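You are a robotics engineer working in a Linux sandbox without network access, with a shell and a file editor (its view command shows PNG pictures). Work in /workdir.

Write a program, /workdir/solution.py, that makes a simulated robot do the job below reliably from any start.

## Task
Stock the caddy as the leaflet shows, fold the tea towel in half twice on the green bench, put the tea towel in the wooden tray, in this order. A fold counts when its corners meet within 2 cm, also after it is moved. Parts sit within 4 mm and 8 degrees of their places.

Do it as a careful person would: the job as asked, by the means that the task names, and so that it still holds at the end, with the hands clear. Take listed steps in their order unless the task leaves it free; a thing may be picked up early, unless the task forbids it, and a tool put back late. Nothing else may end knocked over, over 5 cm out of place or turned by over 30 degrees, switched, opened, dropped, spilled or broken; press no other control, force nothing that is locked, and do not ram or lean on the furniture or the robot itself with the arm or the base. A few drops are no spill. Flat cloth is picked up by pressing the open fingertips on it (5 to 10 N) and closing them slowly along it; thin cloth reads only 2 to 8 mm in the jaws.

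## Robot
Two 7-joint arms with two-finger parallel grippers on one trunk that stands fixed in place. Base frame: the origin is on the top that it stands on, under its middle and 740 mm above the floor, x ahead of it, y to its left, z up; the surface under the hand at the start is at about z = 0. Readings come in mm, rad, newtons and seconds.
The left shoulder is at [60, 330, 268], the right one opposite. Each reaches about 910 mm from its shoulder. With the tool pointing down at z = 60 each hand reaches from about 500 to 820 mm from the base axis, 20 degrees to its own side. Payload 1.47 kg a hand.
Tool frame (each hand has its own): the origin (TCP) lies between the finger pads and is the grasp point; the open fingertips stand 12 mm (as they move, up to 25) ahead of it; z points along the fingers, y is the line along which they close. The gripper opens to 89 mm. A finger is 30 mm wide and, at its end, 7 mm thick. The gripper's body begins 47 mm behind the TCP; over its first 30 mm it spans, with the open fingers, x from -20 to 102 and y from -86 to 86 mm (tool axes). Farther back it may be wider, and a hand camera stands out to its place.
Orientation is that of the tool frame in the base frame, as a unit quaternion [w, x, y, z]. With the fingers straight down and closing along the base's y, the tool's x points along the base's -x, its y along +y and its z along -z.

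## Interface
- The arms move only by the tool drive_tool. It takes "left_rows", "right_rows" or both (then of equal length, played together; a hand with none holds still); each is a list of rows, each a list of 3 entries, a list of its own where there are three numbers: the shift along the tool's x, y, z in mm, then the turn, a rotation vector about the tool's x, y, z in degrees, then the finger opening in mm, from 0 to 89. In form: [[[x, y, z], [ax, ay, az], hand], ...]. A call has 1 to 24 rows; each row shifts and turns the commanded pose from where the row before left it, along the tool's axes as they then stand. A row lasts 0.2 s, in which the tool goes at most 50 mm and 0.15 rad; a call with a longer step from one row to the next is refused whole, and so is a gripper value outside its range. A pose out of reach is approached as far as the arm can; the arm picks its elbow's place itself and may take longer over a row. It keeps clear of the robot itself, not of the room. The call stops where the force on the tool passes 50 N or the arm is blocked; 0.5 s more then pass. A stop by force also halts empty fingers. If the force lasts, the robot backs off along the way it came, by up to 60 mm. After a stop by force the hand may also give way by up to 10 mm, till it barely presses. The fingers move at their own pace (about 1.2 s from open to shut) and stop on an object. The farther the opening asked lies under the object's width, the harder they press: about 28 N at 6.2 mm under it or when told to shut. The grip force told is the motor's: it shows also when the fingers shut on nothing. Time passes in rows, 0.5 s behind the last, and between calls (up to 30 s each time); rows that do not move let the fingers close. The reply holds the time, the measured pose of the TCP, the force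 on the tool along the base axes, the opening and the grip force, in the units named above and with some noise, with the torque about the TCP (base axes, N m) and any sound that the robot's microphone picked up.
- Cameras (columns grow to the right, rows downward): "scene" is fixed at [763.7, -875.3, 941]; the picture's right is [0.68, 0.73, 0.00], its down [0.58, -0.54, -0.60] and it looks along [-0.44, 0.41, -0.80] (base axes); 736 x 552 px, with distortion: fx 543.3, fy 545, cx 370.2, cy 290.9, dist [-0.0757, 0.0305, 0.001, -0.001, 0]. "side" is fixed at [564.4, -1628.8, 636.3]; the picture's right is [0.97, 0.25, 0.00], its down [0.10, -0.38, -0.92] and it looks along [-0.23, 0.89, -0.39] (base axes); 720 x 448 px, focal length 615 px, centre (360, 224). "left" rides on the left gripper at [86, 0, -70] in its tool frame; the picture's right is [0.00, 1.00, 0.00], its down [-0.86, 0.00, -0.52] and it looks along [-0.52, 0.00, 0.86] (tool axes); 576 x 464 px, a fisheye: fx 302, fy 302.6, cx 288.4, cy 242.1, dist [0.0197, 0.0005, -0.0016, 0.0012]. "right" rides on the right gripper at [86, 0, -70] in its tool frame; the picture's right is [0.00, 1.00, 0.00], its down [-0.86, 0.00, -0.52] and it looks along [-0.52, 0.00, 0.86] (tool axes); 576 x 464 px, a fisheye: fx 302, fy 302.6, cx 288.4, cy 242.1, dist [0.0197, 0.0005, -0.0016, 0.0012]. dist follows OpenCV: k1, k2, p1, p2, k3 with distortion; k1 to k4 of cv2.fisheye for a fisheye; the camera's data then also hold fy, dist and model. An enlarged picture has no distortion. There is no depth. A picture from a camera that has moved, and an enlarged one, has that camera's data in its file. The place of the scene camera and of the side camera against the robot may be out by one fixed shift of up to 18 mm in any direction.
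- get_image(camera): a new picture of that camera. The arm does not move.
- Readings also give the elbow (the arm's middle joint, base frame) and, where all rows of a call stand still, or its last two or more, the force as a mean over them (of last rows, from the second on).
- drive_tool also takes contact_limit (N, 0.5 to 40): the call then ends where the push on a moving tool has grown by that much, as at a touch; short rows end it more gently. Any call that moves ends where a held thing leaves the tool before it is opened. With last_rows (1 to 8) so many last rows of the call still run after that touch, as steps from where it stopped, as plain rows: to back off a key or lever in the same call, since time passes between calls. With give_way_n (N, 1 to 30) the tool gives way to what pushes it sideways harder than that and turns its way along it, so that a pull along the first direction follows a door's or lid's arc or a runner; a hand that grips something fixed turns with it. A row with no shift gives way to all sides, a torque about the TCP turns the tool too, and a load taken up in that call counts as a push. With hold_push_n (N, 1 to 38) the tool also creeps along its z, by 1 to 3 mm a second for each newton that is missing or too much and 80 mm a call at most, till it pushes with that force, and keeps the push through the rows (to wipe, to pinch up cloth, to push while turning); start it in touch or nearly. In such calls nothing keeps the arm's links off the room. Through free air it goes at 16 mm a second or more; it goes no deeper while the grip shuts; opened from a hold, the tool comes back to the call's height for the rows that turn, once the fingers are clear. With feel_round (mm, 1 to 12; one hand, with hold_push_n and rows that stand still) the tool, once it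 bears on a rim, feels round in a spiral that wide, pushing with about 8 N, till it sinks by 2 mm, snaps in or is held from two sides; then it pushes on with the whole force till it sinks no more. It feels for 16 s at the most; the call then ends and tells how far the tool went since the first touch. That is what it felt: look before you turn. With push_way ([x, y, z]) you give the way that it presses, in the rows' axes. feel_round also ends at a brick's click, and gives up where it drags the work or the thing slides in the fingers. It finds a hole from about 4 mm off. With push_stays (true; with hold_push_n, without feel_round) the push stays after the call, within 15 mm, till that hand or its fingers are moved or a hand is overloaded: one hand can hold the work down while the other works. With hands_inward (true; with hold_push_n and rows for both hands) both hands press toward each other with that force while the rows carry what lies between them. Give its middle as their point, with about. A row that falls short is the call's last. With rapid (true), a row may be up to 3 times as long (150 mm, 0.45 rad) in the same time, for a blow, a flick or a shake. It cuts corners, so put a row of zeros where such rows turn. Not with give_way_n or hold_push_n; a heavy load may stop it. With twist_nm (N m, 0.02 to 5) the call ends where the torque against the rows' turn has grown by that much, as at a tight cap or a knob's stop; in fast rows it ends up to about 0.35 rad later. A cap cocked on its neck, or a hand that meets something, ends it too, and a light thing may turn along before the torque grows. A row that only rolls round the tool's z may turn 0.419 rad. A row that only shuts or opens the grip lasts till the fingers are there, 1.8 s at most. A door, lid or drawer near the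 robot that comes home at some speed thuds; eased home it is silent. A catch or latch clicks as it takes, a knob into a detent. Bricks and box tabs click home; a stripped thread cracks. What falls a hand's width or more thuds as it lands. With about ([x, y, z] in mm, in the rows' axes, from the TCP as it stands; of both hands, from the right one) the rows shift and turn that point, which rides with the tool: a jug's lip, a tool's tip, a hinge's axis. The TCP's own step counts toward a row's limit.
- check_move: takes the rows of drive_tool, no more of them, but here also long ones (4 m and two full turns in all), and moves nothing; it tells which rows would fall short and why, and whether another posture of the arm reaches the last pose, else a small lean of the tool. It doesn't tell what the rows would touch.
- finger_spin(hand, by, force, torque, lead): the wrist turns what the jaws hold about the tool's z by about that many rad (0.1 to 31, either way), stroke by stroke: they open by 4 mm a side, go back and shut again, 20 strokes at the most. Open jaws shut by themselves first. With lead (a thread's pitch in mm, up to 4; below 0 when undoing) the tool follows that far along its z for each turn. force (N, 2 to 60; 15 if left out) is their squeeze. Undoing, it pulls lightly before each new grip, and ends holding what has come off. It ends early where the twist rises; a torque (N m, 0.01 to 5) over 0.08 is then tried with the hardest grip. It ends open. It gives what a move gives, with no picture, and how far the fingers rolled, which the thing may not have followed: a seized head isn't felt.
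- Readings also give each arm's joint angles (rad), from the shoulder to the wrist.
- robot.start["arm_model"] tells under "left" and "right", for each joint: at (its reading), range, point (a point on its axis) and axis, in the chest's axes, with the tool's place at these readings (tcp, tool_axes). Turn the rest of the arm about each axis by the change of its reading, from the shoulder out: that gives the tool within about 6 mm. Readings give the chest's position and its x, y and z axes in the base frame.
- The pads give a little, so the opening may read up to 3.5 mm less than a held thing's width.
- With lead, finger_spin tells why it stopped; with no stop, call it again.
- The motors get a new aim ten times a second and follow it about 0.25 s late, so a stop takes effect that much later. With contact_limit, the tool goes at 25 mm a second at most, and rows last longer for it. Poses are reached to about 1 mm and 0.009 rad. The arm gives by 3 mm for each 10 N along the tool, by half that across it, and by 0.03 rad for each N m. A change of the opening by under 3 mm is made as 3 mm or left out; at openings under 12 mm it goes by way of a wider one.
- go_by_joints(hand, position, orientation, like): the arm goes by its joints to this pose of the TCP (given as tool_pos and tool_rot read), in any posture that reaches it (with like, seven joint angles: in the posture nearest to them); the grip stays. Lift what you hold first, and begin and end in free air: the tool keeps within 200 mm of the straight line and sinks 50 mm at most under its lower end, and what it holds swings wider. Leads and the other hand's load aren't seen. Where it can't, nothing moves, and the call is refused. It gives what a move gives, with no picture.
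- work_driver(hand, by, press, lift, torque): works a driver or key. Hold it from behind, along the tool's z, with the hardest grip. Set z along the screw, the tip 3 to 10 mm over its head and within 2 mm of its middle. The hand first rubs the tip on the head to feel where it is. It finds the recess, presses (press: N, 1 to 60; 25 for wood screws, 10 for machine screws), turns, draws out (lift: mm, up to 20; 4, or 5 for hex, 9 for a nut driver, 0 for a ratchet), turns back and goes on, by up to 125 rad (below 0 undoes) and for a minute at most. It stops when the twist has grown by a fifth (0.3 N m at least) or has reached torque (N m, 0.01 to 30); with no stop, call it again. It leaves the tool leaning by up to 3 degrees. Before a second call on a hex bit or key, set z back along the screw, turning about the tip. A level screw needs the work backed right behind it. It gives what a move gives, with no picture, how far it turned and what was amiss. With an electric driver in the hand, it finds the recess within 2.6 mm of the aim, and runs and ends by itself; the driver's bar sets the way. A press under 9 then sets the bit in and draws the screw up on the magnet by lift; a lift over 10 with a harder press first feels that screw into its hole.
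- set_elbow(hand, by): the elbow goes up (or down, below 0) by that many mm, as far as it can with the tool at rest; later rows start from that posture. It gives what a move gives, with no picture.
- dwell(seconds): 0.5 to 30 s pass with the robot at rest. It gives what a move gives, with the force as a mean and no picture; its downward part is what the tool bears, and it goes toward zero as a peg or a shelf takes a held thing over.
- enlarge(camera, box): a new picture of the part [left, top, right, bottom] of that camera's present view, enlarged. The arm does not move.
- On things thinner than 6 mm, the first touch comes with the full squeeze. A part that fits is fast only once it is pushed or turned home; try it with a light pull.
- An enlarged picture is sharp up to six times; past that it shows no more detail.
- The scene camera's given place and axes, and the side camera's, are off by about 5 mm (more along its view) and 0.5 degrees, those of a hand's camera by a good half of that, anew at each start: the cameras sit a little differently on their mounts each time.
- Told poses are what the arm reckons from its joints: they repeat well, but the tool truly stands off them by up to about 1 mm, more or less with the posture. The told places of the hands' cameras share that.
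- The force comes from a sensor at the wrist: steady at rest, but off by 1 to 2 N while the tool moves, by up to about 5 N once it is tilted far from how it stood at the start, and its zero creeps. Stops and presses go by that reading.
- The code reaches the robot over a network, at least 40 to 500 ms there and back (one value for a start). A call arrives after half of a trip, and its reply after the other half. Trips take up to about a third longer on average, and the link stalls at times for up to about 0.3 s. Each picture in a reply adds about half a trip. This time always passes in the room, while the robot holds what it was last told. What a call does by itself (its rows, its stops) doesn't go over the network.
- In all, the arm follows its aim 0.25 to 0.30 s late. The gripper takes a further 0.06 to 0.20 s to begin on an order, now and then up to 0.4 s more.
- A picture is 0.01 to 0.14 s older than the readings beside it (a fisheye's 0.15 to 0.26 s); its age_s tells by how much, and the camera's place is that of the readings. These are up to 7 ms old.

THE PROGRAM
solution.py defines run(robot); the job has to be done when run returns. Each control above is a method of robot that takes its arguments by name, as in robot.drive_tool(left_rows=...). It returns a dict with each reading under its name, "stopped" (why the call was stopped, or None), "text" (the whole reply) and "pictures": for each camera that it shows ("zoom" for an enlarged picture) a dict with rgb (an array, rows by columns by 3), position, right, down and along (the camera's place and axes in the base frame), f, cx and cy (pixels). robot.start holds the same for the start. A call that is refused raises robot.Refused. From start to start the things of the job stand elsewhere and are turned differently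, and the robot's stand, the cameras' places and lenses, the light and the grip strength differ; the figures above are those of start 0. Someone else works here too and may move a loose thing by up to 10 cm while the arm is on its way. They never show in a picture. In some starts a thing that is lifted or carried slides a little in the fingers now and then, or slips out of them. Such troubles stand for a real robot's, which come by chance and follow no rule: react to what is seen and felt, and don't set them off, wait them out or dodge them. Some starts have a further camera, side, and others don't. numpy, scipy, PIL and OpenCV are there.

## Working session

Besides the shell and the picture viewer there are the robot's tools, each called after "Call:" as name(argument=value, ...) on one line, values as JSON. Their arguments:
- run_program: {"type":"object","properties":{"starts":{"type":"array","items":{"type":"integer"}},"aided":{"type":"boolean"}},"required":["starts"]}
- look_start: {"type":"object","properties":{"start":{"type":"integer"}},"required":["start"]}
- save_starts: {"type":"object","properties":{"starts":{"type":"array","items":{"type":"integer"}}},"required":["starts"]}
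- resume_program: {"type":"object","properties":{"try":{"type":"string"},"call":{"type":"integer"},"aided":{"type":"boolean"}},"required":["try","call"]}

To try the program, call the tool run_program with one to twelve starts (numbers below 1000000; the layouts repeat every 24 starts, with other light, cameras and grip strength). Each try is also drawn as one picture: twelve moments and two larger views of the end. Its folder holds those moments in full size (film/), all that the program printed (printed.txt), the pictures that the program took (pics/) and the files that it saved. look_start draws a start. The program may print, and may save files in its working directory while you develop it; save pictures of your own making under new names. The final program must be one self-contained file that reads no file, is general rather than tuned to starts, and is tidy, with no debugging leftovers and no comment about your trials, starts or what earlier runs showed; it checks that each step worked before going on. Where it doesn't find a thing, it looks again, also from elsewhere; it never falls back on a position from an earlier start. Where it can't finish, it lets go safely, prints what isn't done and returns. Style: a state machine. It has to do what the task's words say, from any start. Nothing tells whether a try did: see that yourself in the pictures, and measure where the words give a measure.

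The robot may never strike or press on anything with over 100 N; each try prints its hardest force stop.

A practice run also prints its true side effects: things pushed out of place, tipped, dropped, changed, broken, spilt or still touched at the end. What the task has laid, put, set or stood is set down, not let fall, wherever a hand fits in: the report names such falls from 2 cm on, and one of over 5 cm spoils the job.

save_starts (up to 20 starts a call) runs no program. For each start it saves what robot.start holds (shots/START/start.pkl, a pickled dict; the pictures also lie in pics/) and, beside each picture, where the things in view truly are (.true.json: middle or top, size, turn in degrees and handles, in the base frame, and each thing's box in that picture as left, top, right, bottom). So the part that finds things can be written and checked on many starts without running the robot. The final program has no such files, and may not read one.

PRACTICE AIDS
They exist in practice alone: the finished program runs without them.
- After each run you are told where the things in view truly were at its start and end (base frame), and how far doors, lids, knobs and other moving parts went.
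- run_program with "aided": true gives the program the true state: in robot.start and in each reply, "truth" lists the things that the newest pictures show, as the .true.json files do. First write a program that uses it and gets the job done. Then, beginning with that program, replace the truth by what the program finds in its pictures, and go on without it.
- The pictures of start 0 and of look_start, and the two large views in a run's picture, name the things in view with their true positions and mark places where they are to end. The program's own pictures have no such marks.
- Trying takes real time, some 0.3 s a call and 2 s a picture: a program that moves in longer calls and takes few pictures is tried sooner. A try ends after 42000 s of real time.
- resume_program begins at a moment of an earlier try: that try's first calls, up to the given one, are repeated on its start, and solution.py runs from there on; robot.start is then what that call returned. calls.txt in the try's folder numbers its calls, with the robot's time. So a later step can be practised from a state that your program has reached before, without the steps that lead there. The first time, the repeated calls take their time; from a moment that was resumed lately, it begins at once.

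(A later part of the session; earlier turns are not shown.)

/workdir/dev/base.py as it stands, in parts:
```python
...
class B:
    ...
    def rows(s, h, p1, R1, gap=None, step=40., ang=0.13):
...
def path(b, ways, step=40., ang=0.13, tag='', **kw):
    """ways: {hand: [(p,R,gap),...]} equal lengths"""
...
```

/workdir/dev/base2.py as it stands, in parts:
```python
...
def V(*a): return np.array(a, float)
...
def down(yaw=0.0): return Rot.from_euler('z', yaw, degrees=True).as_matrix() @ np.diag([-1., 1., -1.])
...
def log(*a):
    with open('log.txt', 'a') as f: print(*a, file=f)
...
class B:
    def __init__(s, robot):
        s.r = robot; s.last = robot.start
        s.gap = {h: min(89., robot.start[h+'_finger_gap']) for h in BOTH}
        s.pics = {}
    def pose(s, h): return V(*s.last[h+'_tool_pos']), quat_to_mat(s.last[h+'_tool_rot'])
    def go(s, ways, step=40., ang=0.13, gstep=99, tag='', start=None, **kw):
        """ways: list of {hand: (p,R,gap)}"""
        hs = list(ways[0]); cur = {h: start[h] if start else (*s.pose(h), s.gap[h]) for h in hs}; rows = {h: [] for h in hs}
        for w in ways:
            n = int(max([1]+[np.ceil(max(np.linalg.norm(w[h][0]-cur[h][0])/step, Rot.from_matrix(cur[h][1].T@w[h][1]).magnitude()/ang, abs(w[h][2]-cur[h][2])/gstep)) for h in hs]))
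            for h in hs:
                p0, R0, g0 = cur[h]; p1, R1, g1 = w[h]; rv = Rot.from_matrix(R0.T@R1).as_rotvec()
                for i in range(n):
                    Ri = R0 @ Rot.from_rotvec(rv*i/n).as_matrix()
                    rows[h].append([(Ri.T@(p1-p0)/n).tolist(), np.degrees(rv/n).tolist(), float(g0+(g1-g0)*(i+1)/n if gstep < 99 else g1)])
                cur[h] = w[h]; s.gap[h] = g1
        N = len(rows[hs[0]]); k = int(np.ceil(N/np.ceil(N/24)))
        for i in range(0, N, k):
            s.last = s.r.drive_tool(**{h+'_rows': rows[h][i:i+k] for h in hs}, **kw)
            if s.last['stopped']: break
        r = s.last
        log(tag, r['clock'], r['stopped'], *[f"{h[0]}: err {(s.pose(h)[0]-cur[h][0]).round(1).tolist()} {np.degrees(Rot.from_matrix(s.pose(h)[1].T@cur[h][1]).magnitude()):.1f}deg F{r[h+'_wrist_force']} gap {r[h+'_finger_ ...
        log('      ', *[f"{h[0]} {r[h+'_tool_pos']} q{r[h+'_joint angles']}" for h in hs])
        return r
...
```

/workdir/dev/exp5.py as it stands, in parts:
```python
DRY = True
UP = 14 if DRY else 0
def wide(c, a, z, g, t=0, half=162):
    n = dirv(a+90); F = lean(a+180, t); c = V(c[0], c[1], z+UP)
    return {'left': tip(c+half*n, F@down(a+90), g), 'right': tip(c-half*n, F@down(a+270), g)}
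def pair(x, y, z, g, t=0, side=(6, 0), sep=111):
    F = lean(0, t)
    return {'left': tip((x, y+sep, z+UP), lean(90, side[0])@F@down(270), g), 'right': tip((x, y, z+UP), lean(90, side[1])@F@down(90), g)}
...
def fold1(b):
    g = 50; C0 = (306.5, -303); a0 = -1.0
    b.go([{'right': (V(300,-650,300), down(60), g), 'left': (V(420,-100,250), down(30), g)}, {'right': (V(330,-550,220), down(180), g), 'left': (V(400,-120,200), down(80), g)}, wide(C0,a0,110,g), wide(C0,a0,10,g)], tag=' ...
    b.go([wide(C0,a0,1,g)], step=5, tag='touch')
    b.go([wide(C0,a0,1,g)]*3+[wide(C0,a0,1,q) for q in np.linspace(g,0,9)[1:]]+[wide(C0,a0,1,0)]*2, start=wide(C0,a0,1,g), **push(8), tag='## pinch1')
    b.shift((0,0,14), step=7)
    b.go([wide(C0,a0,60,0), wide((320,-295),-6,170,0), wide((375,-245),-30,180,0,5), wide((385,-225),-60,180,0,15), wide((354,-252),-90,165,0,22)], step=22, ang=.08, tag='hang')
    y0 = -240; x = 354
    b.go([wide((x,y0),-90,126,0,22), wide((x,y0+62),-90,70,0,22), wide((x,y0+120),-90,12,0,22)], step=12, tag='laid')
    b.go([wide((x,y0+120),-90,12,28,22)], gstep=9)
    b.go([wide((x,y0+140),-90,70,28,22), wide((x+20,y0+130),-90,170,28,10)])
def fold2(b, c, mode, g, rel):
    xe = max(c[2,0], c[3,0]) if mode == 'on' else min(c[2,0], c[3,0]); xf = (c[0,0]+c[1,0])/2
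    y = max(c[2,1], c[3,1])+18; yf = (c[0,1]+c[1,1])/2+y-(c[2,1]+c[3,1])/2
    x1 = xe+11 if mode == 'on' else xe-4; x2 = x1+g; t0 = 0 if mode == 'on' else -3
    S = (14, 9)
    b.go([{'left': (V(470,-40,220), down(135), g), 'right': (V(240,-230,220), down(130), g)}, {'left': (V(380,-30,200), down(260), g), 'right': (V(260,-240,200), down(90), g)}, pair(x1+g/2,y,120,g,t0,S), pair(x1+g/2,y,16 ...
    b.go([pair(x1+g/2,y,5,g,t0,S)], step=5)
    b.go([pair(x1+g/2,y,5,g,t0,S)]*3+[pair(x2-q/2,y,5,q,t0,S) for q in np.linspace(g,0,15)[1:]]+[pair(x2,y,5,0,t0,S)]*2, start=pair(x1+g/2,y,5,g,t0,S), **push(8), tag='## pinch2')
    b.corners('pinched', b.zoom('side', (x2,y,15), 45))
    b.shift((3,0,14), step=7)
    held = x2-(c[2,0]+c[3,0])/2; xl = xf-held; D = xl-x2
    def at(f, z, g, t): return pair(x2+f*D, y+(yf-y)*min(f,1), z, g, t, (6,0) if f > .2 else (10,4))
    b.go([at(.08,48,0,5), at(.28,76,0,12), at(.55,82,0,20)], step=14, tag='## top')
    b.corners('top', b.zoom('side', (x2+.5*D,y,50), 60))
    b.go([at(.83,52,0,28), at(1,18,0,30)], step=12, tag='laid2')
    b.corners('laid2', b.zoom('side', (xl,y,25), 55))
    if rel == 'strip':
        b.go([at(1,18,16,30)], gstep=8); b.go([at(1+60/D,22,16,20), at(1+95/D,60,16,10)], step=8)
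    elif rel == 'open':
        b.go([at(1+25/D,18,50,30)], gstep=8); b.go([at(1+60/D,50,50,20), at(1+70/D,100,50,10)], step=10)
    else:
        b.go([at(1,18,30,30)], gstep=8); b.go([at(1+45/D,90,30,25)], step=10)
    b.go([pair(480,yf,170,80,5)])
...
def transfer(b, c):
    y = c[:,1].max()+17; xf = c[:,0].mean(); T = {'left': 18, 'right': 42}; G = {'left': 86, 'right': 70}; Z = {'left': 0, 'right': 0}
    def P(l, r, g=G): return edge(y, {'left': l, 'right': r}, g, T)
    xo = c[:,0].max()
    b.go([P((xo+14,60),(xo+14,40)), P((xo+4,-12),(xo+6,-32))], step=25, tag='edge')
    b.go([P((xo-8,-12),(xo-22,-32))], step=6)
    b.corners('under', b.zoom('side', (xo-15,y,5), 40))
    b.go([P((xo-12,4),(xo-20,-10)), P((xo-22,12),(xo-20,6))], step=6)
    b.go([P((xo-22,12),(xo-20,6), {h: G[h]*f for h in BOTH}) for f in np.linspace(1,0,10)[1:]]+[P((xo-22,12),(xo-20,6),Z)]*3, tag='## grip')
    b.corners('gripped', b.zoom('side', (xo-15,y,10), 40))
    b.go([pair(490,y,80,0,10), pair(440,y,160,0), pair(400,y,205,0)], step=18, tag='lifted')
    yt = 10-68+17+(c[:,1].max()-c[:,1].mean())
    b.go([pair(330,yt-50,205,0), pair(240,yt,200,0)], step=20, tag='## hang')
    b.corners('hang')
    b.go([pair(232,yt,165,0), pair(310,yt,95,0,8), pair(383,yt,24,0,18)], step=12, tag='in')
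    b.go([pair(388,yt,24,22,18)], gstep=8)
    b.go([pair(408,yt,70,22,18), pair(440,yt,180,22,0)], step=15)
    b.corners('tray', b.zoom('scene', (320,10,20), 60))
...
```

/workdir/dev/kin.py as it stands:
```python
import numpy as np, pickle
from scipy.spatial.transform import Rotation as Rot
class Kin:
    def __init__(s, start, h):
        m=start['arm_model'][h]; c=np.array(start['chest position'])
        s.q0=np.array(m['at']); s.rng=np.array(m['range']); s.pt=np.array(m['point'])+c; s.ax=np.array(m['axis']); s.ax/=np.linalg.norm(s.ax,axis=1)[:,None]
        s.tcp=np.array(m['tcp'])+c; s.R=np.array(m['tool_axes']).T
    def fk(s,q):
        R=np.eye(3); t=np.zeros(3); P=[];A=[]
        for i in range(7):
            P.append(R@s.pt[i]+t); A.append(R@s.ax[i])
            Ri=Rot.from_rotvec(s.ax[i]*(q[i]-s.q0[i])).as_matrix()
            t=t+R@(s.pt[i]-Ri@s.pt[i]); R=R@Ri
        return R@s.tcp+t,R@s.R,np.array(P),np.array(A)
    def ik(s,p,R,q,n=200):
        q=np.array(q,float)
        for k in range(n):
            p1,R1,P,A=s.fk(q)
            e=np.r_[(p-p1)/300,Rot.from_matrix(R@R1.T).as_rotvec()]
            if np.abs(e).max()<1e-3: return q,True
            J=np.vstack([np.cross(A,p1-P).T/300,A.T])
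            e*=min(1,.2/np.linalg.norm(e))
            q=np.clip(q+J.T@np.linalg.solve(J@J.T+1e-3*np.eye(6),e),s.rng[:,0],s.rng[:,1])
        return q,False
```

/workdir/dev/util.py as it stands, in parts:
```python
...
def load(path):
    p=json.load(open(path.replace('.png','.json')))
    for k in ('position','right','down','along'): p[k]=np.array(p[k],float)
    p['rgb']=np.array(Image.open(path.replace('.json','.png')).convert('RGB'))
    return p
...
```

```bash
cd /workdir; cut -c1-230 runs/010_start2/log.txt | grep -v '^## [a-z0-9]* \[\['
```

```text
## variant ('on', 70, 'strip')
over 9.4 None r: err [-1.0, -0.4, 0.4] 0.2deg F[-0.1, 0.2, 0.0] gap 50.0(0.1) l: err [0.4, 0.2, 0.9] 0.2deg F[0.2, -0.1, 0.1] gap 50.0(0.2)
       r [302.7, -465.4, 46.8] q[-0.353, -0.25, -0.182, 2.923, -0.101, 0.466, -1.997] l [309.7, -140.8, 47.3] q[1.056, 0.463, 0.028, 1.981, -0.019, 0.698, -0.496]
touch 10.4 None l: err [-0.6, -0.4, -0.5] 0.4deg F[0.4, -0.2, 0.2] gap 50.0(0.0) r: err [0.5, 0.1, 0.2] 0.2deg F[0.1, 0.3, 0.2] gap 50.0(0.0)
       l [308.7, -141.4, 36.9] q[1.059, 0.483, 0.028, 1.984, -0.021, 0.674, -0.483] r [304.2, -464.9, 37.6] q[-0.346, -0.204, -0.183, 2.925, -0.093, 0.417, -1.997]
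## pinch1 14.1 None l: err [-0.7, -0.5, -0.4] 0.4deg F[0.1, -0.5, -0.1] gap 0.0(22.7) r: err [0.5, 0.1, -0.1] 0.2deg F[0.4, 0.2, 0.0] gap 0.0(22.6)
       l [308.6, -141.5, 39.0] q[1.058, 0.48, 0.028, 1.984, -0.021, 0.677, -0.483] r [304.2, -464.9, 39.3] q[-0.347, -0.215, -0.183, 2.925, -0.094, 0.426, -1.995]
 15.1 None l: err [0.0, 0.1, -0.3] 0.2deg F[0.3, -0.2, -0.5] gap 0.0(22.2) r: err [-0.4, 0.1, 0.1] 0.2deg F[0.1, 0.0, -0.1] gap 0.0(22.3)
       l [308.6, -141.4, 52.7] q[1.056, 0.45, 0.031, 1.983, -0.021, 0.709, -0.483] r [303.8, -464.8, 53.4] q[-0.353, -0.281, -0.178, 2.922, -0.105, 0.496, -1.988]
hang 19.0 stopped in row 15 (right hand): the arm was blocked (forearm on something outside); the commanded pose is now the measured one l: err [-61.6, 139.1, 17.9] 62.4deg F[0.1, 0.0, -0.3] gap 0.0(22.9) r: err [101.1, -141.6, 14
       l [454.4, -103.8, 219.5] q[0.806, 0.339, 0.042, 1.648, -0.047, 1.079, -1.223] r [293.1, -384.5, 215.9] q[-0.384, -0.939, 0.154, 2.801, 0.105, 1.203, -1.372]
laid 20.6 stopped in row 2 (right hand): the arm was blocked (forearm on something outside); the commanded pose is now the measured one l: err [-60.7, 4.7, 170.6] 61.1deg F[-0.2, -0.2, -0.6] gap 0.0(23.0) r: err [111.7, -270.0, 16
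       l [455.3, -106.2, 219.2] q[0.801, 0.337, 0.049, 1.655, -0.045, 1.059, -1.244] r [303.7, -380.9, 213.4] q[-0.38, -0.885, 0.182, 2.782, 0.11, 1.176, -1.34]
 21.7 stopped in row 3 (right hand): the arm was blocked (forearm on something outside); the commanded pose is now the measured one l: err [-53.5, 5.9, 148.4] 54.8deg F[0.5, 0.0, -1.9] gap 10.0(0.1) r: err [99.4, -239.5, 145.9] 55
       l [462.5, -104.8, 197.3] q[0.766, 0.349, 0.068, 1.71, -0.033, 0.967, -1.372] r [291.4, -350.2, 194.8] q[-0.333, -0.981, 0.3, 2.864, 0.178, 1.173, -1.154]
 23.3 stopped in row 2 (right hand): the arm was blocked (forearm on something outside); the commanded pose is now the measured one l: err [-73.4, -0.4, -9.8] 51.7deg F[-0.1, -0.4, -0.5] gap 28.0(0.2) r: err [89.8, -241.2, -15.4] 
       l [462.6, -106.1, 198.5] q[0.759, 0.347, 0.077, 1.709, -0.035, 0.962, -1.393] r [301.8, -346.9, 192.9] q[-0.34, -0.922, 0.332, 2.84, 0.182, 1.141, -1.121]
over2 26.1 stopped in row 7 (right hand): the arm was blocked (forearm on something outside); the commanded pose is now the measured one l: err [247.7, 24.7, 158.6] 171.5deg F[0.0, -0.6, -0.5] gap 70.0(0.0) r: err [72.9, -83.7, 15
       l [465.7, -81.9, 206.1] q[0.794, 0.321, 0.005, 1.712, -0.026, 1.033, -0.897] r [290.9, -302.9, 200.1] q[-0.436, -0.99, 0.532, 2.78, 0.372, 1.295, -0.503]
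 29.2 stopped in row 13 (right hand): the arm was blocked (upper arm on something outside); the commanded pose is now the measured one l: err [201.3, 20.2, 137.7] 138.8deg F[0.1, 0.2, -1.1] gap 70.0(0.0) r: err [58.0, -68.7, 130.7
       l [419.3, -86.4, 174.2] q[0.777, 0.225, 0.101, 1.96, -0.089, 0.822, -1.347] r [276.0, -287.9, 167.5] q[-0.435, -1.072, 0.66, 2.869, 0.504, 1.281, -0.161]
## pinch2 32.5 stopped in row 10 (right hand): the arm was blocked (upper arm on something outside); the commanded pose is now the measured one l: err [155.7, 27.8, 135.5] 138.9deg F[-0.2, -0.7, -0.5] gap 34.8(0.1) r: err [37.1, -
       l [408.7, -77.3, 178.2] q[0.775, 0.176, 0.106, 2.012, -0.084, 0.817, -1.346] r [290.1, -277.5, 170.9] q[-0.459, -1.0, 0.698, 2.815, 0.511, 1.257, -0.126]
 33.8 None l: err [-0.3, 0.2, 0.3] 0.1deg F[-0.1, -0.1, -0.5] gap 0.0(23.0) r: err [0.4, 0.0, 0.0] 0.0deg F[0.3, 0.2, -0.3] gap 0.0(21.5)
       l [411.4, -77.1, 192.5] q[0.77, 0.162, 0.108, 1.988, -0.079, 0.855, -1.354] r [293.5, -277.5, 184.9] q[-0.471, -0.997, 0.674, 2.777, 0.485, 1.288, -0.124]
## top 40.4 None l: err [-14.6, 0.1, -1.6] 2.0deg F[-0.1, -0.5, -0.5] gap 0.0(22.9) r: err [-11.6, 0.1, 0.3] 1.7deg F[0.2, 0.4, -0.1] gap 0.0(21.7)
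       l [357.3, -108.5, 117.2] q[-0.024, 1.95, 2.103, 1.723, -1.566, 2.012, -3.063] r [360.3, -221.9, 119.2] q[-1.248, -0.817, 1.4, 2.391, 0.787, 1.438, 1.185]
laid2 41.9 None l: err [-109.2, -0.0, 64.6] 12.3deg F[0.3, 0.2, -0.4] gap 0.0(22.8) r: err [-95.8, 0.1, 60.5] 10.4deg F[0.1, 0.7, -0.4] gap 0.0(22.1)
       l [357.0, -108.8, 117.6] q[-0.023, 1.944, 2.1, 1.723, -1.566, 2.011, -3.063] r [370.4, -221.9, 113.6] q[-1.093, -0.168, 1.353, 2.4, 0.267, 1.133, 1.642]
 43.4 None l: err [-109.3, -0.1, 64.0] 12.2deg F[0.2, -0.1, -0.5] gap 4.0(0.1) r: err [-72.6, 0.0, 44.7] 7.6deg F[0.3, 0.4, 0.1] gap 4.0(0.1)
       l [357.2, -108.8, 117.5] q[-0.023, 1.944, 2.1, 1.721, -1.566, 2.011, -3.063] r [393.9, -222.0, 98.4] q[-0.97, 0.312, 1.258, 2.293, -0.19, 1.138, 2.012]
 45.5 None l: err [-194.6, 0.5, 17.9] 7.7deg F[0.0, -0.2, -0.3] gap 16.0(0.1) r: err [-148.0, -0.5, -4.4] 12.5deg F[0.3, 0.7, -0.2] gap 16.0(0.1)
       l [358.7, -107.9, 116.4] q[-0.035, 1.934, 2.086, 1.724, -1.557, 1.998, -3.058] r [405.3, -222.5, 94.2] q[-0.908, 0.367, 1.196, 2.253, -0.236, 1.147, 2.04]
 46.9 None l: err [-121.2, 1.7, -81.7] 12.9deg F[0.4, 0.0, 0.0] gap 80.0(0.0) r: err [-57.2, -0.3, -77.5] 13.0deg F[0.2, 0.2, 0.0] gap 80.0(0.0)
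       l [360.1, -107.8, 117.0] q[-0.014, 1.957, 2.117, 1.714, -1.578, 2.028, -3.061] r [424.1, -222.3, 121.3] q[-0.983, 0.276, 1.272, 2.231, -0.183, 1.143, 1.995]
edge 48.2 None l: err [-142.0, 2.9, 75.7] 0.5deg F[0.2, -0.4, 0.0] gap 86.0(0.1) r: err [-86.7, 0.8, 86.4] 21.0deg F[0.3, 0.5, -0.2] gap 70.0(0.1)
       l [360.0, -107.8, 116.9] q[-0.014, 1.957, 2.117, 1.714, -1.578, 2.026, -3.061] r [440.4, -222.2, 119.2] q[-0.85, 0.401, 1.157, 2.119, -0.26, 1.227, 2.047]
 49.8 None l: err [-129.3, 3.0, 74.9] 0.5deg F[0.2, -0.2, -0.1] gap 86.0(0.1) r: err [-53.7, 0.9, 79.8] 19.4deg F[0.4, 0.4, -0.2] gap 70.0(0.1)
       l [360.7, -107.7, 116.1] q[-0.017, 1.955, 2.112, 1.714, -1.576, 2.023, -3.061] r [445.4, -222.1, 112.6] q[-0.792, 0.457, 1.108, 2.075, -0.291, 1.258, 2.072]
 51.5 None l: err [-113.8, 3.6, 50.0] 0.9deg F[0.3, 0.0, -0.6] gap 86.0(0.0) r: err [-51.4, 1.0, 37.3] 17.6deg F[0.6, 0.3, -0.4] gap 70.0(0.1)
       l [362.2, -107.1, 115.2] q[-0.021, 1.955, 2.11, 1.714, -1.578, 2.021, -3.06] r [449.7, -222.0, 108.1] q[-0.749, 0.508, 1.072, 2.03, -0.309, 1.295, 2.08]
## grip 52.8 None l: err [-157.4, 3.2, 51.0] 1.0deg F[0.3, -0.2, -0.5] gap 76.0(0.0) r: err [-67.2, 0.7, 46.5] 13.3deg F[0.6, 0.6, -0.2] gap 62.0(0.1)
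       l [363.1, -106.4, 114.1] q[-0.042, 1.929, 2.077, 1.712, -1.552, 1.991, -3.063] r [464.1, -222.3, 98.6] q[-0.649, 0.627, 0.993, 1.899, -0.342, 1.393, 2.093]
lifted 54.3 None l: err [-35.4, 2.5, -129.4] 17.6deg F[0.1, 0.0, -0.6] gap 0.0(12.2) r: err [67.5, -0.1, -143.0] 26.7deg F[0.5, 0.4, -0.1] gap 0.0(19.6)
       l [364.6, -107.0, 113.9] q[-0.04, 1.923, 2.073, 1.71, -1.553, 1.99, -3.063] r [467.5, -223.1, 100.4] q[-0.661, 0.602, 1.0, 1.918, -0.346, 1.361, 2.093]
## hang 58.6 stopped in row 15 (left hand): the arm was blocked (upper arm on something outside); the commanded pose is now the measured one l: err [65.3, -42.3, 4.3] 0.8deg F[-0.2, -0.4, -0.5] gap 0.0(15.2) r: err [70.9, -39.1, 4
       l [305.3, 30.2, 242.6] q[-0.377, 1.7, 2.253, 2.227, -1.265, 2.089, -2.833] r [310.9, -80.1, 242.7] q[-1.573, 0.532, 2.468, 2.382, -0.346, 1.208, 2.669]
in 60.2 stopped in row 5 (left hand): the arm was blocked (upper arm on something outside); the commanded pose is now the measured one l: err [-118.0, -28.7, 164.8] 18.5deg F[-0.2, -0.5, -0.6] gap 0.0(14.6) r: err [-110.2, -24.4, 
       l [272.5, 43.7, 225.9] q[-0.415, 1.733, 2.241, 2.349, -1.234, 2.072, -2.773] r [280.3, -65.4, 226.8] q[-1.543, 0.539, 2.508, 2.447, -0.339, 1.162, 2.751]
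 61.4 stopped in row 2 (left hand): the arm was blocked (upper arm on something outside); the commanded pose is now the measured one l: err [-122.5, -30.3, 159.9] 18.1deg F[0.0, -0.3, -0.7] gap 8.0(0.1) r: err [-111.4, -22.9, 161.
       l [273.2, 42.2, 221.5] q[-0.417, 1.742, 2.229, 2.351, -1.241, 2.068, -2.787] r [284.3, -63.9, 222.8] q[-1.518, 0.524, 2.475, 2.438, -0.337, 1.155, 2.744]
 63.4 stopped in row 2 (left hand): the arm was blocked (upper arm on something outside); the commanded pose is now the measured one l: err [-165.4, -31.8, -4.4] 3.6deg F[0.2, 0.1, -0.5] gap 22.0(0.0) r: err [-151.9, -21.9, -0.0] 
       l [274.6, 40.8, 214.4] q[-0.38, 1.805, 2.238, 2.347, -1.278, 2.121, -2.798] r [288.1, -62.9, 218.9] q[-1.504, 0.504, 2.445, 2.429, -0.328, 1.147, 2.724]
```

View /workdir/runs/010_start2/film.png

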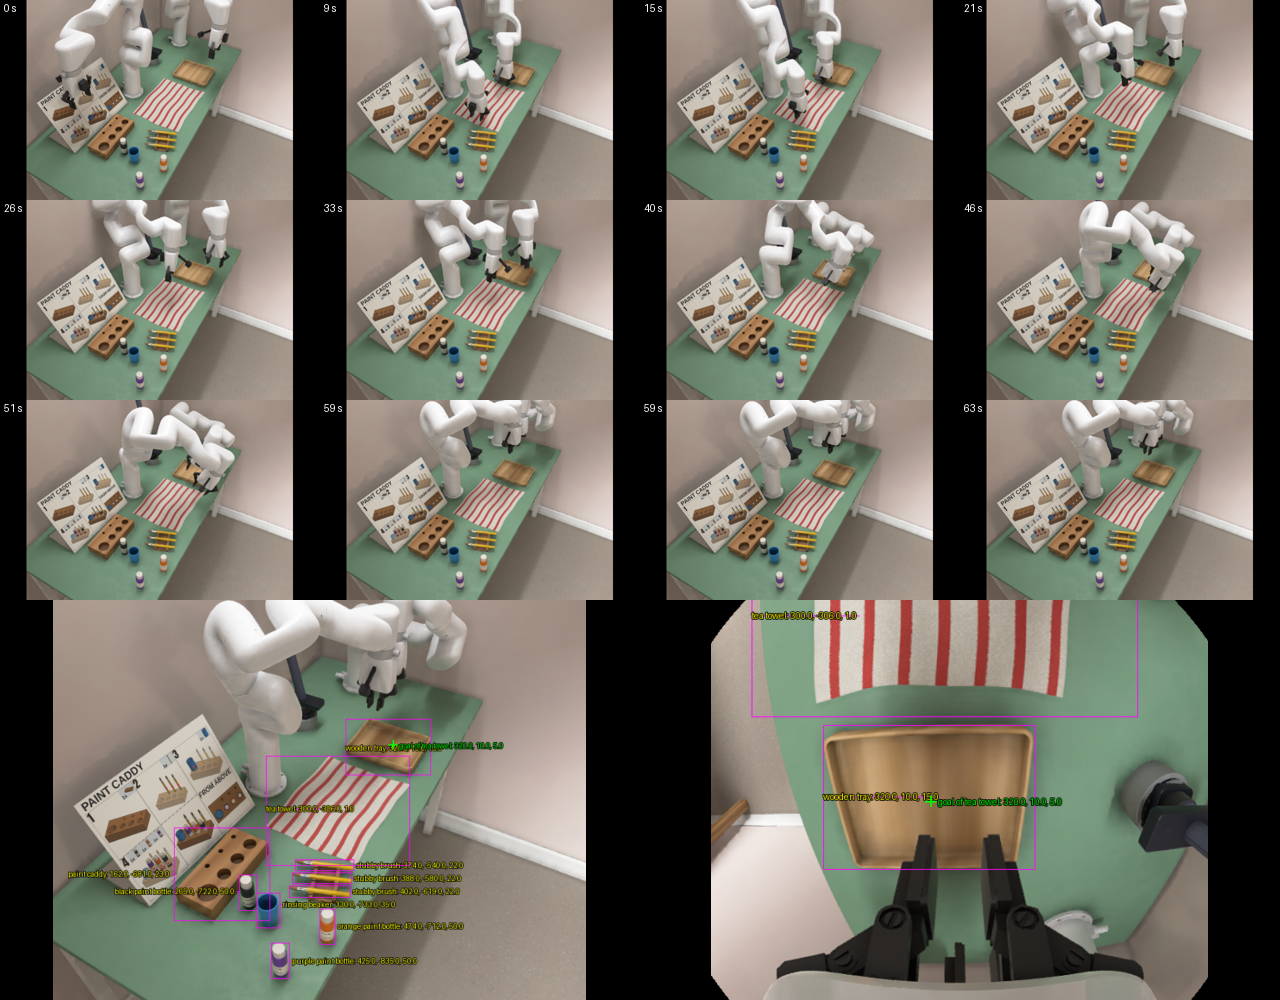

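```bash
cd /workdir
cat > dev/mock.py <<'E'
"""offline kinematic check: python3 dev/mock.py [start]  (runs solution.py on a mock robot)"""
import sys, pickle, numpy as np, os, importlib.util
from scipy.spatial.transform import Rotation as Rot
SH = {'left': np.array([60,330,268.]), 'right': np.array([60,-330,268.])}
def arm(h, p, R):
    S = SH[h]; z = R[:,2]; W = p-247*z; E = S+[0,0,250]
    for _ in range(6):
        e = W-E; e -= z*(e@z); e /= np.linalg.norm(e); J = W-76*e
        v = J-S; d = np.linalg.norm(v); u = v/d; up = np.array([0,0,1.])-u*u[2]; up /= np.linalg.norm(up)
        c = np.clip((297.7**2+d*d-351.2**2)/(2*297.7*d), -1, 1); E = S+297.7*(c*u+np.sqrt(1-c*c)*up)
    cam = np.degrees(np.arccos(np.clip(-R[:,0]@e, -1, 1)))
    return E, J, W, d, cam
def segd(a,b,c,d):
    t=np.linspace(0,1,12)[:,None]; return np.linalg.norm((a+(b-a)*t)[:,None]-(c+(d-c)*t)[None],axis=2).min()
class Mock:
    class Refused(Exception): pass
    def __init__(s, k):
        s.start = pickle.load(open(f'/workdir/shots/{k}/start.pkl','rb')); s.st = dict(s.start); s.n = 0; s.t = 0
        s.P = {h: [np.array(s.start[h+'_tool_pos']), Rot.from_quat(np.roll(s.start[h+'_tool_rot'],-1)).as_matrix()] for h in SH}
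    def drive_tool(s, left_rows=None, right_rows=None, **kw):
        s.n += 1; rows = {'left': left_rows, 'right': right_rows}; N = len(left_rows or right_rows); bad = {}; assert N <= 24
        for i in range(N):
            A = {}
            for h in SH:
                if rows[h]:
                    d, a, g = rows[h][i]; p, R = s.P[h]; assert np.linalg.norm(d) <= 50 and np.radians(np.linalg.norm(a)) <= .42 and 0 <= g <= 89
                    s.P[h] = [p+R@d, R@Rot.from_rotvec(np.radians(a)).as_matrix()]; s.st[h+'_finger_gap'] = g
                E, J, W, d, cam = A[h] = arm(h, *s.P[h])
                for name, v, ok in (('far', d, d < 635), ('near', d, d > 150), ('elbowx', E[0], E[0] > -95), ('elbowy', E[1], E[1] < 385), ('cam', cam, cam > 22)):
                    if not ok: bad.setdefault((h, name), []).append((i, round(v), s.P[h][0].round().astype(int).tolist()))
            L, R = A['left'], A['right']
            m = min(segd(L[0],L[1],R[0],R[1]), segd(L[0],L[1],R[2],s.P['right'][0]), segd(R[0],R[1],L[2],s.P['left'][0]))
            if m < 105: bad.setdefault('arms', []).append((i, round(m)))
        s.t += .2*N+.8
        for k, v in bad.items(): print('call', s.n, k, 'rows', v[0][0], '-', v[-1][0], 'of', N, 'min', min(v, key=lambda x: x[1])[1:], 'max', max(v, key=lambda x: x[1])[1:])
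        for h in SH:
            s.st[h+'_tool_pos'] = s.P[h][0].round(1).tolist(); s.st[h+'_tool_rot'] = np.roll(Rot.from_matrix(s.P[h][1]).as_quat(),1).tolist()
        s.st['stopped'] = None; s.st['clock'] = round(s.t,1)
        return dict(s.st)
    def get_image(s, **k): return dict(s.st, truth=[])
    enlarge = get_image
if __name__ == '__main__':
    os.chdir('/workdir/tmp'); open('log.txt','w')
    src = open('/workdir/solution.py').read().replace('DRY = False', 'DRY = True').replace('UP = 14 if DRY', 'UP = 0 if DRY'); g = {}; exec(src, g)
    m = Mock(int(sys.argv[1]) if sys.argv[1:] else 2); g['run'](m); print('calls', m.n, 'time', m.t)
E
python3 - <<'E'
import re
s=open('/workdir/dev/exp5.py').read()
s=s.replace("wide((320,-295),-6,170,0), wide((375,-245),-30,180,0,5), wide((385,-225),-60,180,0,15), wide((354,-252),-90,165,0,22)]","wide((330,-300),-2,120,0), wide((365,-290),-6,165,0), wide((435,-240),-30,175,0,5), wide((420,-140),-60,175,0,15), wide((375,-170),-90,170,0,22), wide((354,-252),-90,160,0,22)]")
s=s.replace("{'left': (V(470,-40,220), down(135), g), 'right': (V(240,-230,220), down(130), g)}, {'left': (V(380,-30,200), down(260), g), 'right': (V(260,-240,200), down(90), g)}, pair(x1+g/2,y,120,g,t0,S)","{'left': (V(490,10,200), down(135), g), 'right': (V(290,-180,170), down(130), g)}, {'left': (V(380,-10,180), down(265), g), 'right': (V(290,-200,150), down(90), g)}, pair(x1+g/2+20,y+10,90,g,t0,S)")
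open('/workdir/dev/exp5.py','w').write(s)
s=open('/workdir/dev/base2.py').read()
s=s.replace("""for h in hs])
        return r
    def shift""","""for h in hs])
        if r['stopped'] and 'blocked' in r['stopped']: raise RuntimeError(r['stopped'])
        return r
    def shift""")
open('/workdir/dev/base2.py','w').write(s)
E
cat dev/base2.py dev/exp5.py > solution.py; python3 dev/mock.py
```

```text
call 6 ('right', 'elbowx') rows 17 - 17 of 18 min (-106, [335, -343, 199]) max (-106, [335, -343, 199])
call 7 ('right', 'elbowx') rows 0 - 4 of 18 min (-119, [319, -306, 199]) max (-99, [293, -252, 199])
call 8 ('left', 'cam') rows 17 - 17 of 18 min (22, [516, -111, 35]) max (22, [516, -111, 35])
call 9 ('left', 'cam') rows 0 - 3 of 4 min (22, [516, -111, 35]) max (22, [516, -111, 35])
call 12 ('right', 'near') rows 21 - 21 of 22 min (144, [218, -219, 34]) max (144, [218, -219, 34])
call 13 ('right', 'near') rows 0 - 2 of 3 min (143, [218, -219, 30]) max (143, [218, -219, 30])
call 14 ('right', 'near') rows 0 - 5 of 19 min (143, [218, -219, 23]) max (149, [226, -219, 26])
call 26 ('left', 'elbowy') rows 10 - 13 of 14 min (386, [285, 48, 227]) max (430, [240, 73, 224])
call 27 ('left', 'elbowy') rows 0 - 5 of 21 min (391, [259, 73, 166]) max (429, [237, 73, 213])
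calls 29 time 89.4
```

```bash
cd /workdir && python3 - <<'E'
s=open('/workdir/dev/exp5.py').read()
s=s.replace("wide((435,-240),-30,175,0,5), wide((420,-140),-60,175,0,15)","wide((440,-235),-30,170,0,5), wide((450,-130),-58,172,0,10)")
s=s.replace("F@down(a+90), g), 'right'","F@down(a+270), g), 'right'")
s=s.replace("'left': (V(420,-100,250), down(30), g)}","'left': (V(460,-80,250), down(60), g)}").replace("'left': (V(400,-120,200), down(80), g)","'left': (V(400,-120,200), down(180), g)")
s=s.replace("{'left': (V(490,10,200), down(135), g), 'right': (V(290,-180,170), down(130), g)}, {'left': (V(380,-10,180), down(265), g), 'right': (V(290,-200,150), down(90), g)}","{'left': (V(440,-10,180), down(265), g), 'right': (V(290,-200,150), down(90), g)}")
s=s.replace("S = (14, 9)","S = (18, 13)")
s=s.replace("pair(330,yt-50,205,0), pair(240,yt,200,0)]","pair(330,yt-50,205,0,15), pair(240,yt,200,0,22)]").replace("pair(232,yt,165,0), pair(310,yt,95,0,8), pair(383,yt,24,0,18)","pair(232,yt,165,0,22), pair(310,yt,95,0,22), pair(383,yt,24,0,20)")
open('/workdir/dev/exp5.py','w').write(s)
E
cat dev/base2.py dev/exp5.py > solution.py; python3 dev/mock.py
```

```text
calls 28 time 84.0
```

Call:
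run_program(starts=[2], aided=true)

```text
start 2: the program crashed; ended at 22 s after 7 calls; force stops 0; side effects: none; picture: runs/011_start2/film.png
truly, at the start (base frame, mm): paint caddy middle [162.0, -681.0, 23.0], turned 90.0 degrees; rinsing beaker middle [330.0, -733.0, 35.0], turned 93.0 degrees; purple paint bottle middle [425.0, -835.0, 50.0], turned 171.0 degrees; orange paint bottle middle [474.0, -712.0, 50.0], turned -174.0 degrees; black paint bottle middle [265.0, -722.0, 50.0], turned -157.0 degrees; stubby brush middle [402.0, -619.0, 22.0], turned 110.0 degrees; stubby brush middle [388.0, -580.0, 22.0], turned 110.0 degrees; stubby brush middle [374.0, -540.0, 22.0], turned 110.0 degrees; tea towel middle [300.0, -306.0, 1.0], its own corners [[449.0, -121.0, 1.0], [166.0, -119.0, 1.0], [157.0, -482.0, 1.0], [440.0, -485.0, 1.0]], 100% lying open; green bench top [170.0, -280.0, 0.0], turned 90.0 degrees; towel tray top [320.0, 10.0, 5.0], turned 90.0 degrees; leaflet middle [-25.0, -631.0, 133.0], turned 86.0 degrees; wooden tray middle [320.0, 10.0, 15.0], turned 90.0 degrees; brush rest middle [397.0, -577.0, 12.0], turned 110.0 degrees
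truly, at the end (base frame, mm): paint caddy middle [162.0, -681.0, 23.0], turned 90.0 degrees; rinsing beaker middle [330.0, -733.0, 35.0], turned 93.0 degrees; purple paint bottle middle [425.0, -835.0, 50.0], turned 171.0 degrees; orange paint bottle middle [474.0, -712.0, 50.0], turned -174.0 degrees; black paint bottle middle [265.0, -722.0, 50.0], turned -157.0 degrees; stubby brush middle [402.0, -619.0, 22.0], turned 110.0 degrees; stubby brush middle [388.0, -580.0, 22.0], turned 110.0 degrees; stubby brush middle [374.0, -540.0, 22.0], turned 110.0 degrees; tea towel middle [300.0, -306.0, 1.0], its own corners [[449.0, -121.0, 1.0], [166.0, -119.0, 1.0], [157.0, -482.0, 1.0], [440.0, -485.0, 1.0]], 100% lying open; green bench top [170.0, -280.0, 0.0], turned 90.0 degrees; towel tray top [320.0, 10.0, 5.0], turned 90.0 degrees; wooden tray middle [320.0, 10.0, 15.0], turned 90.0 degrees; brush rest middle [397.0, -577.0, 12.0], turned 110.0 degrees
Traceback (most recent call last):
  File "solution.py", line 143, in run
    fold1(b)
    ~~~~~^^^
  File "solution.py", line 86, in fold1
    b.go([wide(C0,a0,60,0), wide((330,-300),-2,120,0), wide((365,-290),-6,165,0), wide((440,-235),-30,170,0,5), wide((450,-130),-58,172,0,10), wide((375,-170),-90,170,0,22), wide((354,-252),-90,160,0,22)], step=22, ang=.08, tag='hang')
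    ~~~~^^^^^^^^^^^^^^^^^^^^^^^^^^^^^^^^^^^^^^^^^^^^^^^^^^^^^^^^^^^^^^^^^^^^^^^^^^^^^^^^^^^^^^^^^^^^^^^^^^^^^^^^^^^^^^^^^^^^^^^^^^^^^^^^^^^^^^^^^^^^^^^^^^^^^^^^^^^^^^^^^^^^^^^^^^^^^^^^^^^^^^^^^^^^^^^^^^^^^^^^^^^^^^^^^^^^^^^^^^^^^^^^^^^
  File "solution.py", line 51, in go
    if r['stopped'] and 'blocked' in r['stopped']: raise RuntimeError(r['stopped'])
                                                   ^^^^^^^^^^^^^^^^^^^^^^^^^^^^^^^^
RuntimeError: stopped in row 8 (right hand): the arm was blocked (upper arm on something outside); the commanded pose is now the measured one
```

```bash
cd /workdir; cut -c1-250 $(ls -d runs/* | tail -1)/log.txt | grep -v '^## [a-z0-9]* \[\[' | grep -v '^    ' | sed -E 's/ F\[[^]]*\] gap [^ ]*//g'
```

```text
## variant ('on', 70, 'strip')
over 9.4 None r: err [-1.0, -0.2, 0.1] 0.2deg l: err [0.3, -0.2, 0.4] 0.1deg
touch 10.4 None l: err [-0.2, -0.1, 0.2] 0.0deg r: err [0.3, 0.3, 0.5] 0.4deg
## pinch1 14.1 None l: err [-0.4, 0.1, 0.2] 0.0deg r: err [0.4, 0.3, 0.0] 0.4deg
 15.1 None l: err [0.3, 0.3, 0.3] 0.0deg r: err [-0.4, 0.2, 0.2] 0.0deg
hang 22.2 stopped in row 8 (right hand): the arm was blocked (upper arm on something outside); the commanded pose is now the measured one l: err [65.7, 195.9, 12.2] 32.2deg r: err [125.7, 32.2, 13.6] 32.1deg F[-0.2, -
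```

```bash
cd /workdir && tail -2 runs/011_start2/log.txt | cut -c1-400; python3 - <<'E'
import sys,pickle,numpy as np,re,glob
sys.path.insert(0,'dev')
from kin import Kin
s=pickle.load(open('shots/2/start.pkl','rb')); K=Kin(s,'right')
for f in ['runs/011_start2/log.txt','runs/010_start2/log.txt']:
    L=open(f).read().split('\n')
    for a,b in zip(L,L[1:]):
        if 'blocked' in a:
            h='right' if 'right hand' in a else 'left'
            q=eval(re.search(h[0]+r' \[[^]]*\] q(\[[^]]*\])',b).group(1)); p,R,P,A=Kin(s,h).fk(q)
            print(h,re.search(r'\(([a-z ]*) on',a).group(1),q[:4],'tcp',p.round(),'elbow',P[3].round(),'j3',P[2].round(), A[3].round(2))
E
```

```text
hang 22.2 stopped in row 8 (right hand): the arm was blocked (upper arm on something outside); the commanded pose is now the measured one l: err [65.7, 195.9, 12.2] 32.2deg F[0.3, -0.2, -0.7] gap 0.0(22.5) r: err [125.7, 32.2, 13.6] 32.1deg F[-0.2, -0.1, 0.0] gap 0.0(23.1)
       l [581.7, -47.0, 208.8] q[0.815, 0.497, -0.278, 1.489, 0.26, 1.018, 0.988] r [317.7, -210.7, 210.2] q[-0.237, -0.852, 0.696, 2.653, 0.353, 1.185, -0.375]
right upper arm [-0.237, -0.852, 0.696, 2.653] tcp [ 318. -211.  211.] elbow [-121. -252.  491.] j3 [-155. -278.  461.] [-0.23  0.85 -0.48]
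right forearm [-0.384, -0.939, 0.154, 2.801] tcp [ 294. -385.  216.] elbow [-128. -245.  483.] j3 [-159. -241.  441.] [ 0.29  0.95 -0.12]
right forearm [-0.38, -0.885, 0.182, 2.782] tcp [ 303. -381.  213.] elbow [-117. -249.  493.] j3 [-151. -246.  453.] [ 0.26  0.96 -0.14]
right forearm [-0.333, -0.981, 0.3, 2.864] tcp [ 292. -350.  195.] elbow [-139. -245.  473.] j3 [-170. -250.  431.] [ 0.16  0.96 -0.25]
right forearm [-0.34, -0.922, 0.332, 2.84] tcp [ 302. -347.  193.] elbow [-126. -246.  484.] j3 [-160. -252.  445.] [ 0.13  0.96 -0.26]
right forearm [-0.436, -0.99, 0.532, 2.78] tcp [ 291. -303.  200.] elbow [-128. -213.  466.] j3 [-162. -226.  429.] [ 0.11  0.9  -0.42]
right upper arm [-0.435, -1.072, 0.66, 2.869] tcp [ 276. -288.  167.] elbow [-142. -201.  444.] j3 [-174. -221.  408.] [ 0.07  0.84 -0.54]
right upper arm [-0.459, -1.0, 0.698, 2.815] tcp [ 290. -277.  171.] elbow [-127. -200.  460.] j3 [-161. -221.  426.] [ 0.03  0.84 -0.54]
left upper arm [-0.377, 1.7, 2.253, 2.227] tcp [305.  30. 243.] elbow [349. 401. 263.] j3 [330. 437. 230.] [ 0.14 -0.62 -0.77]
left upper arm [-0.415, 1.733, 2.241, 2.349] tcp [273.  43. 226.] elbow [346. 411. 253.] j3 [324. 447. 221.] [ 0.13 -0.62 -0.77]
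left upper arm [-0.417, 1.742, 2.229, 2.351] tcp [273.  42. 221.] elbow [346. 411. 250.] j3 [324. 447. 218.] [ 0.12 -0.61 -0.78]
left upper arm [-0.38, 1.805, 2.238, 2.347] tcp [275.  41. 215.] elbow [347. 400. 231.] j3 [325. 436. 200.] [ 0.06 -0.64 -0.76]
```

```bash
cd /workdir && cat > tmp/fit.py <<'E'
import sys,pickle,numpy as np,re
sys.path.insert(0,'dev')
from kin import Kin
from scipy.spatial.transform import Rotation as Rot
np.set_printoptions(precision=2,suppress=True,linewidth=160)
s=pickle.load(open('shots/2/start.pkl','rb'))
class M:
    def __init__(m,W):
        m.start=s; m.st=dict(s); m.K={h:Kin(s,h) for h in('left','right')}; m.q={h:np.array(s[h+'_joint angles']) for h in m.K}; m.W=W
        m.P={h:list(m.K[h].fk(m.q[h])[:2]) for h in m.K}; m.out=[]
    def drive_tool(m,left_rows=None,right_rows=None,**kw):
        for h,rows in(('left',left_rows),('right',right_rows)):
            for d,a,g in rows or []:
                p,R=m.P[h]; m.P[h]=[p+R@d,R@Rot.from_rotvec(np.radians(a)).as_matrix()]
                m.q[h],ok=m.K[h].ik(*m.P[h],m.q[h])
            m.st[h+'_tool_pos']=m.P[h][0].round(1).tolist(); m.st[h+'_tool_rot']=np.roll(Rot.from_matrix(m.P[h][1]).as_quat(),1).tolist(); m.st[h+'_joint angles']=m.q[h].round(2).tolist()
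        m.st['stopped']=None
        return dict(m.st)
    def get_image(m,**k): return dict(m.st,truth=[])
    enlarge=get_image
import os; os.chdir('tmp'); open('log.txt','w')
g={}; exec(open('/workdir/runs/011_start2/solution.py').read(),g); g['run'](M(1))
E
python3 tmp/fit.py; grep '^   ' tmp/log.txt | head -5 | cut -c1-200; grep '^   ' runs/011_start2/log.txt | cut -c1-200
```

```text
       r [303.8, -464.9, 46.2] q[-0.37, -0.24, -0.15, 2.92, -0.08, 0.46, -2.0] l [308.5, -141.8, 46.0] q[1.4, 0.49, -0.34, 1.98, 0.24, 0.71, 2.47]
       l [309.4, -141.0, 37.3] q[1.4, 0.51, -0.33, 1.98, 0.25, 0.69, 2.47] r [303.6, -464.9, 37.4] q[-0.37, -0.2, -0.16, 2.92, -0.08, 0.42, -2.01]
       l [309.4, -141.0, 39.4] q[1.4, 0.5, -0.33, 1.98, 0.25, 0.7, 2.47] r [303.6, -464.9, 39.4] q[-0.37, -0.21, -0.16, 2.92, -0.08, 0.43, -2.0]
       l [309.4, -141.0, 53.4] q[1.41, 0.48, -0.34, 1.98, 0.23, 0.73, 2.48] r [303.6, -464.9, 53.4] q[-0.38, -0.28, -0.15, 2.92, -0.09, 0.5, -2.0]
       l [516.0, -242.9, 196.6] q[0.88, 0.76, -0.08, 1.13, 0.37, 0.99, 0.66] r [192.0, -242.9, 196.6] q[-0.06, -1.31, 0.79, 2.8, 0.38, 1.62, 0.18]
       r [302.7, -465.2, 46.5] q[-0.354, -0.248, -0.178, 2.922, -0.101, 0.468, -1.986] l [309.6, -141.2, 46.8] q[1.389, 0.489, -0.325, 1.974, 0.232, 0.716, 2.478]
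       l [309.1, -141.1, 37.6] q[1.386, 0.506, -0.318, 1.979, 0.241, 0.693, 2.473] r [304.0, -464.7, 37.9] q[-0.346, -0.206, -0.182, 2.923, -0.096, 0.422, -1.995]
       l [308.9, -140.9, 39.6] q[1.386, 0.503, -0.319, 1.979, 0.237, 0.696, 2.475] r [304.1, -464.7, 39.4] q[-0.347, -0.215, -0.182, 2.923, -0.098, 0.429, -1.993]
       l [309.2, -140.6, 53.9] q[1.393, 0.471, -0.328, 1.977, 0.222, 0.728, 2.485] r [303.7, -464.5, 53.6] q[-0.353, -0.281, -0.176, 2.92, -0.106, 0.499, -1.986]
       l [581.7, -47.0, 208.8] q[0.815, 0.497, -0.278, 1.489, 0.26, 1.018, 0.988] r [317.7, -210.7, 210.2] q[-0.237, -0.852, 0.696, 2.653, 0.353, 1.185, -0.375]
```

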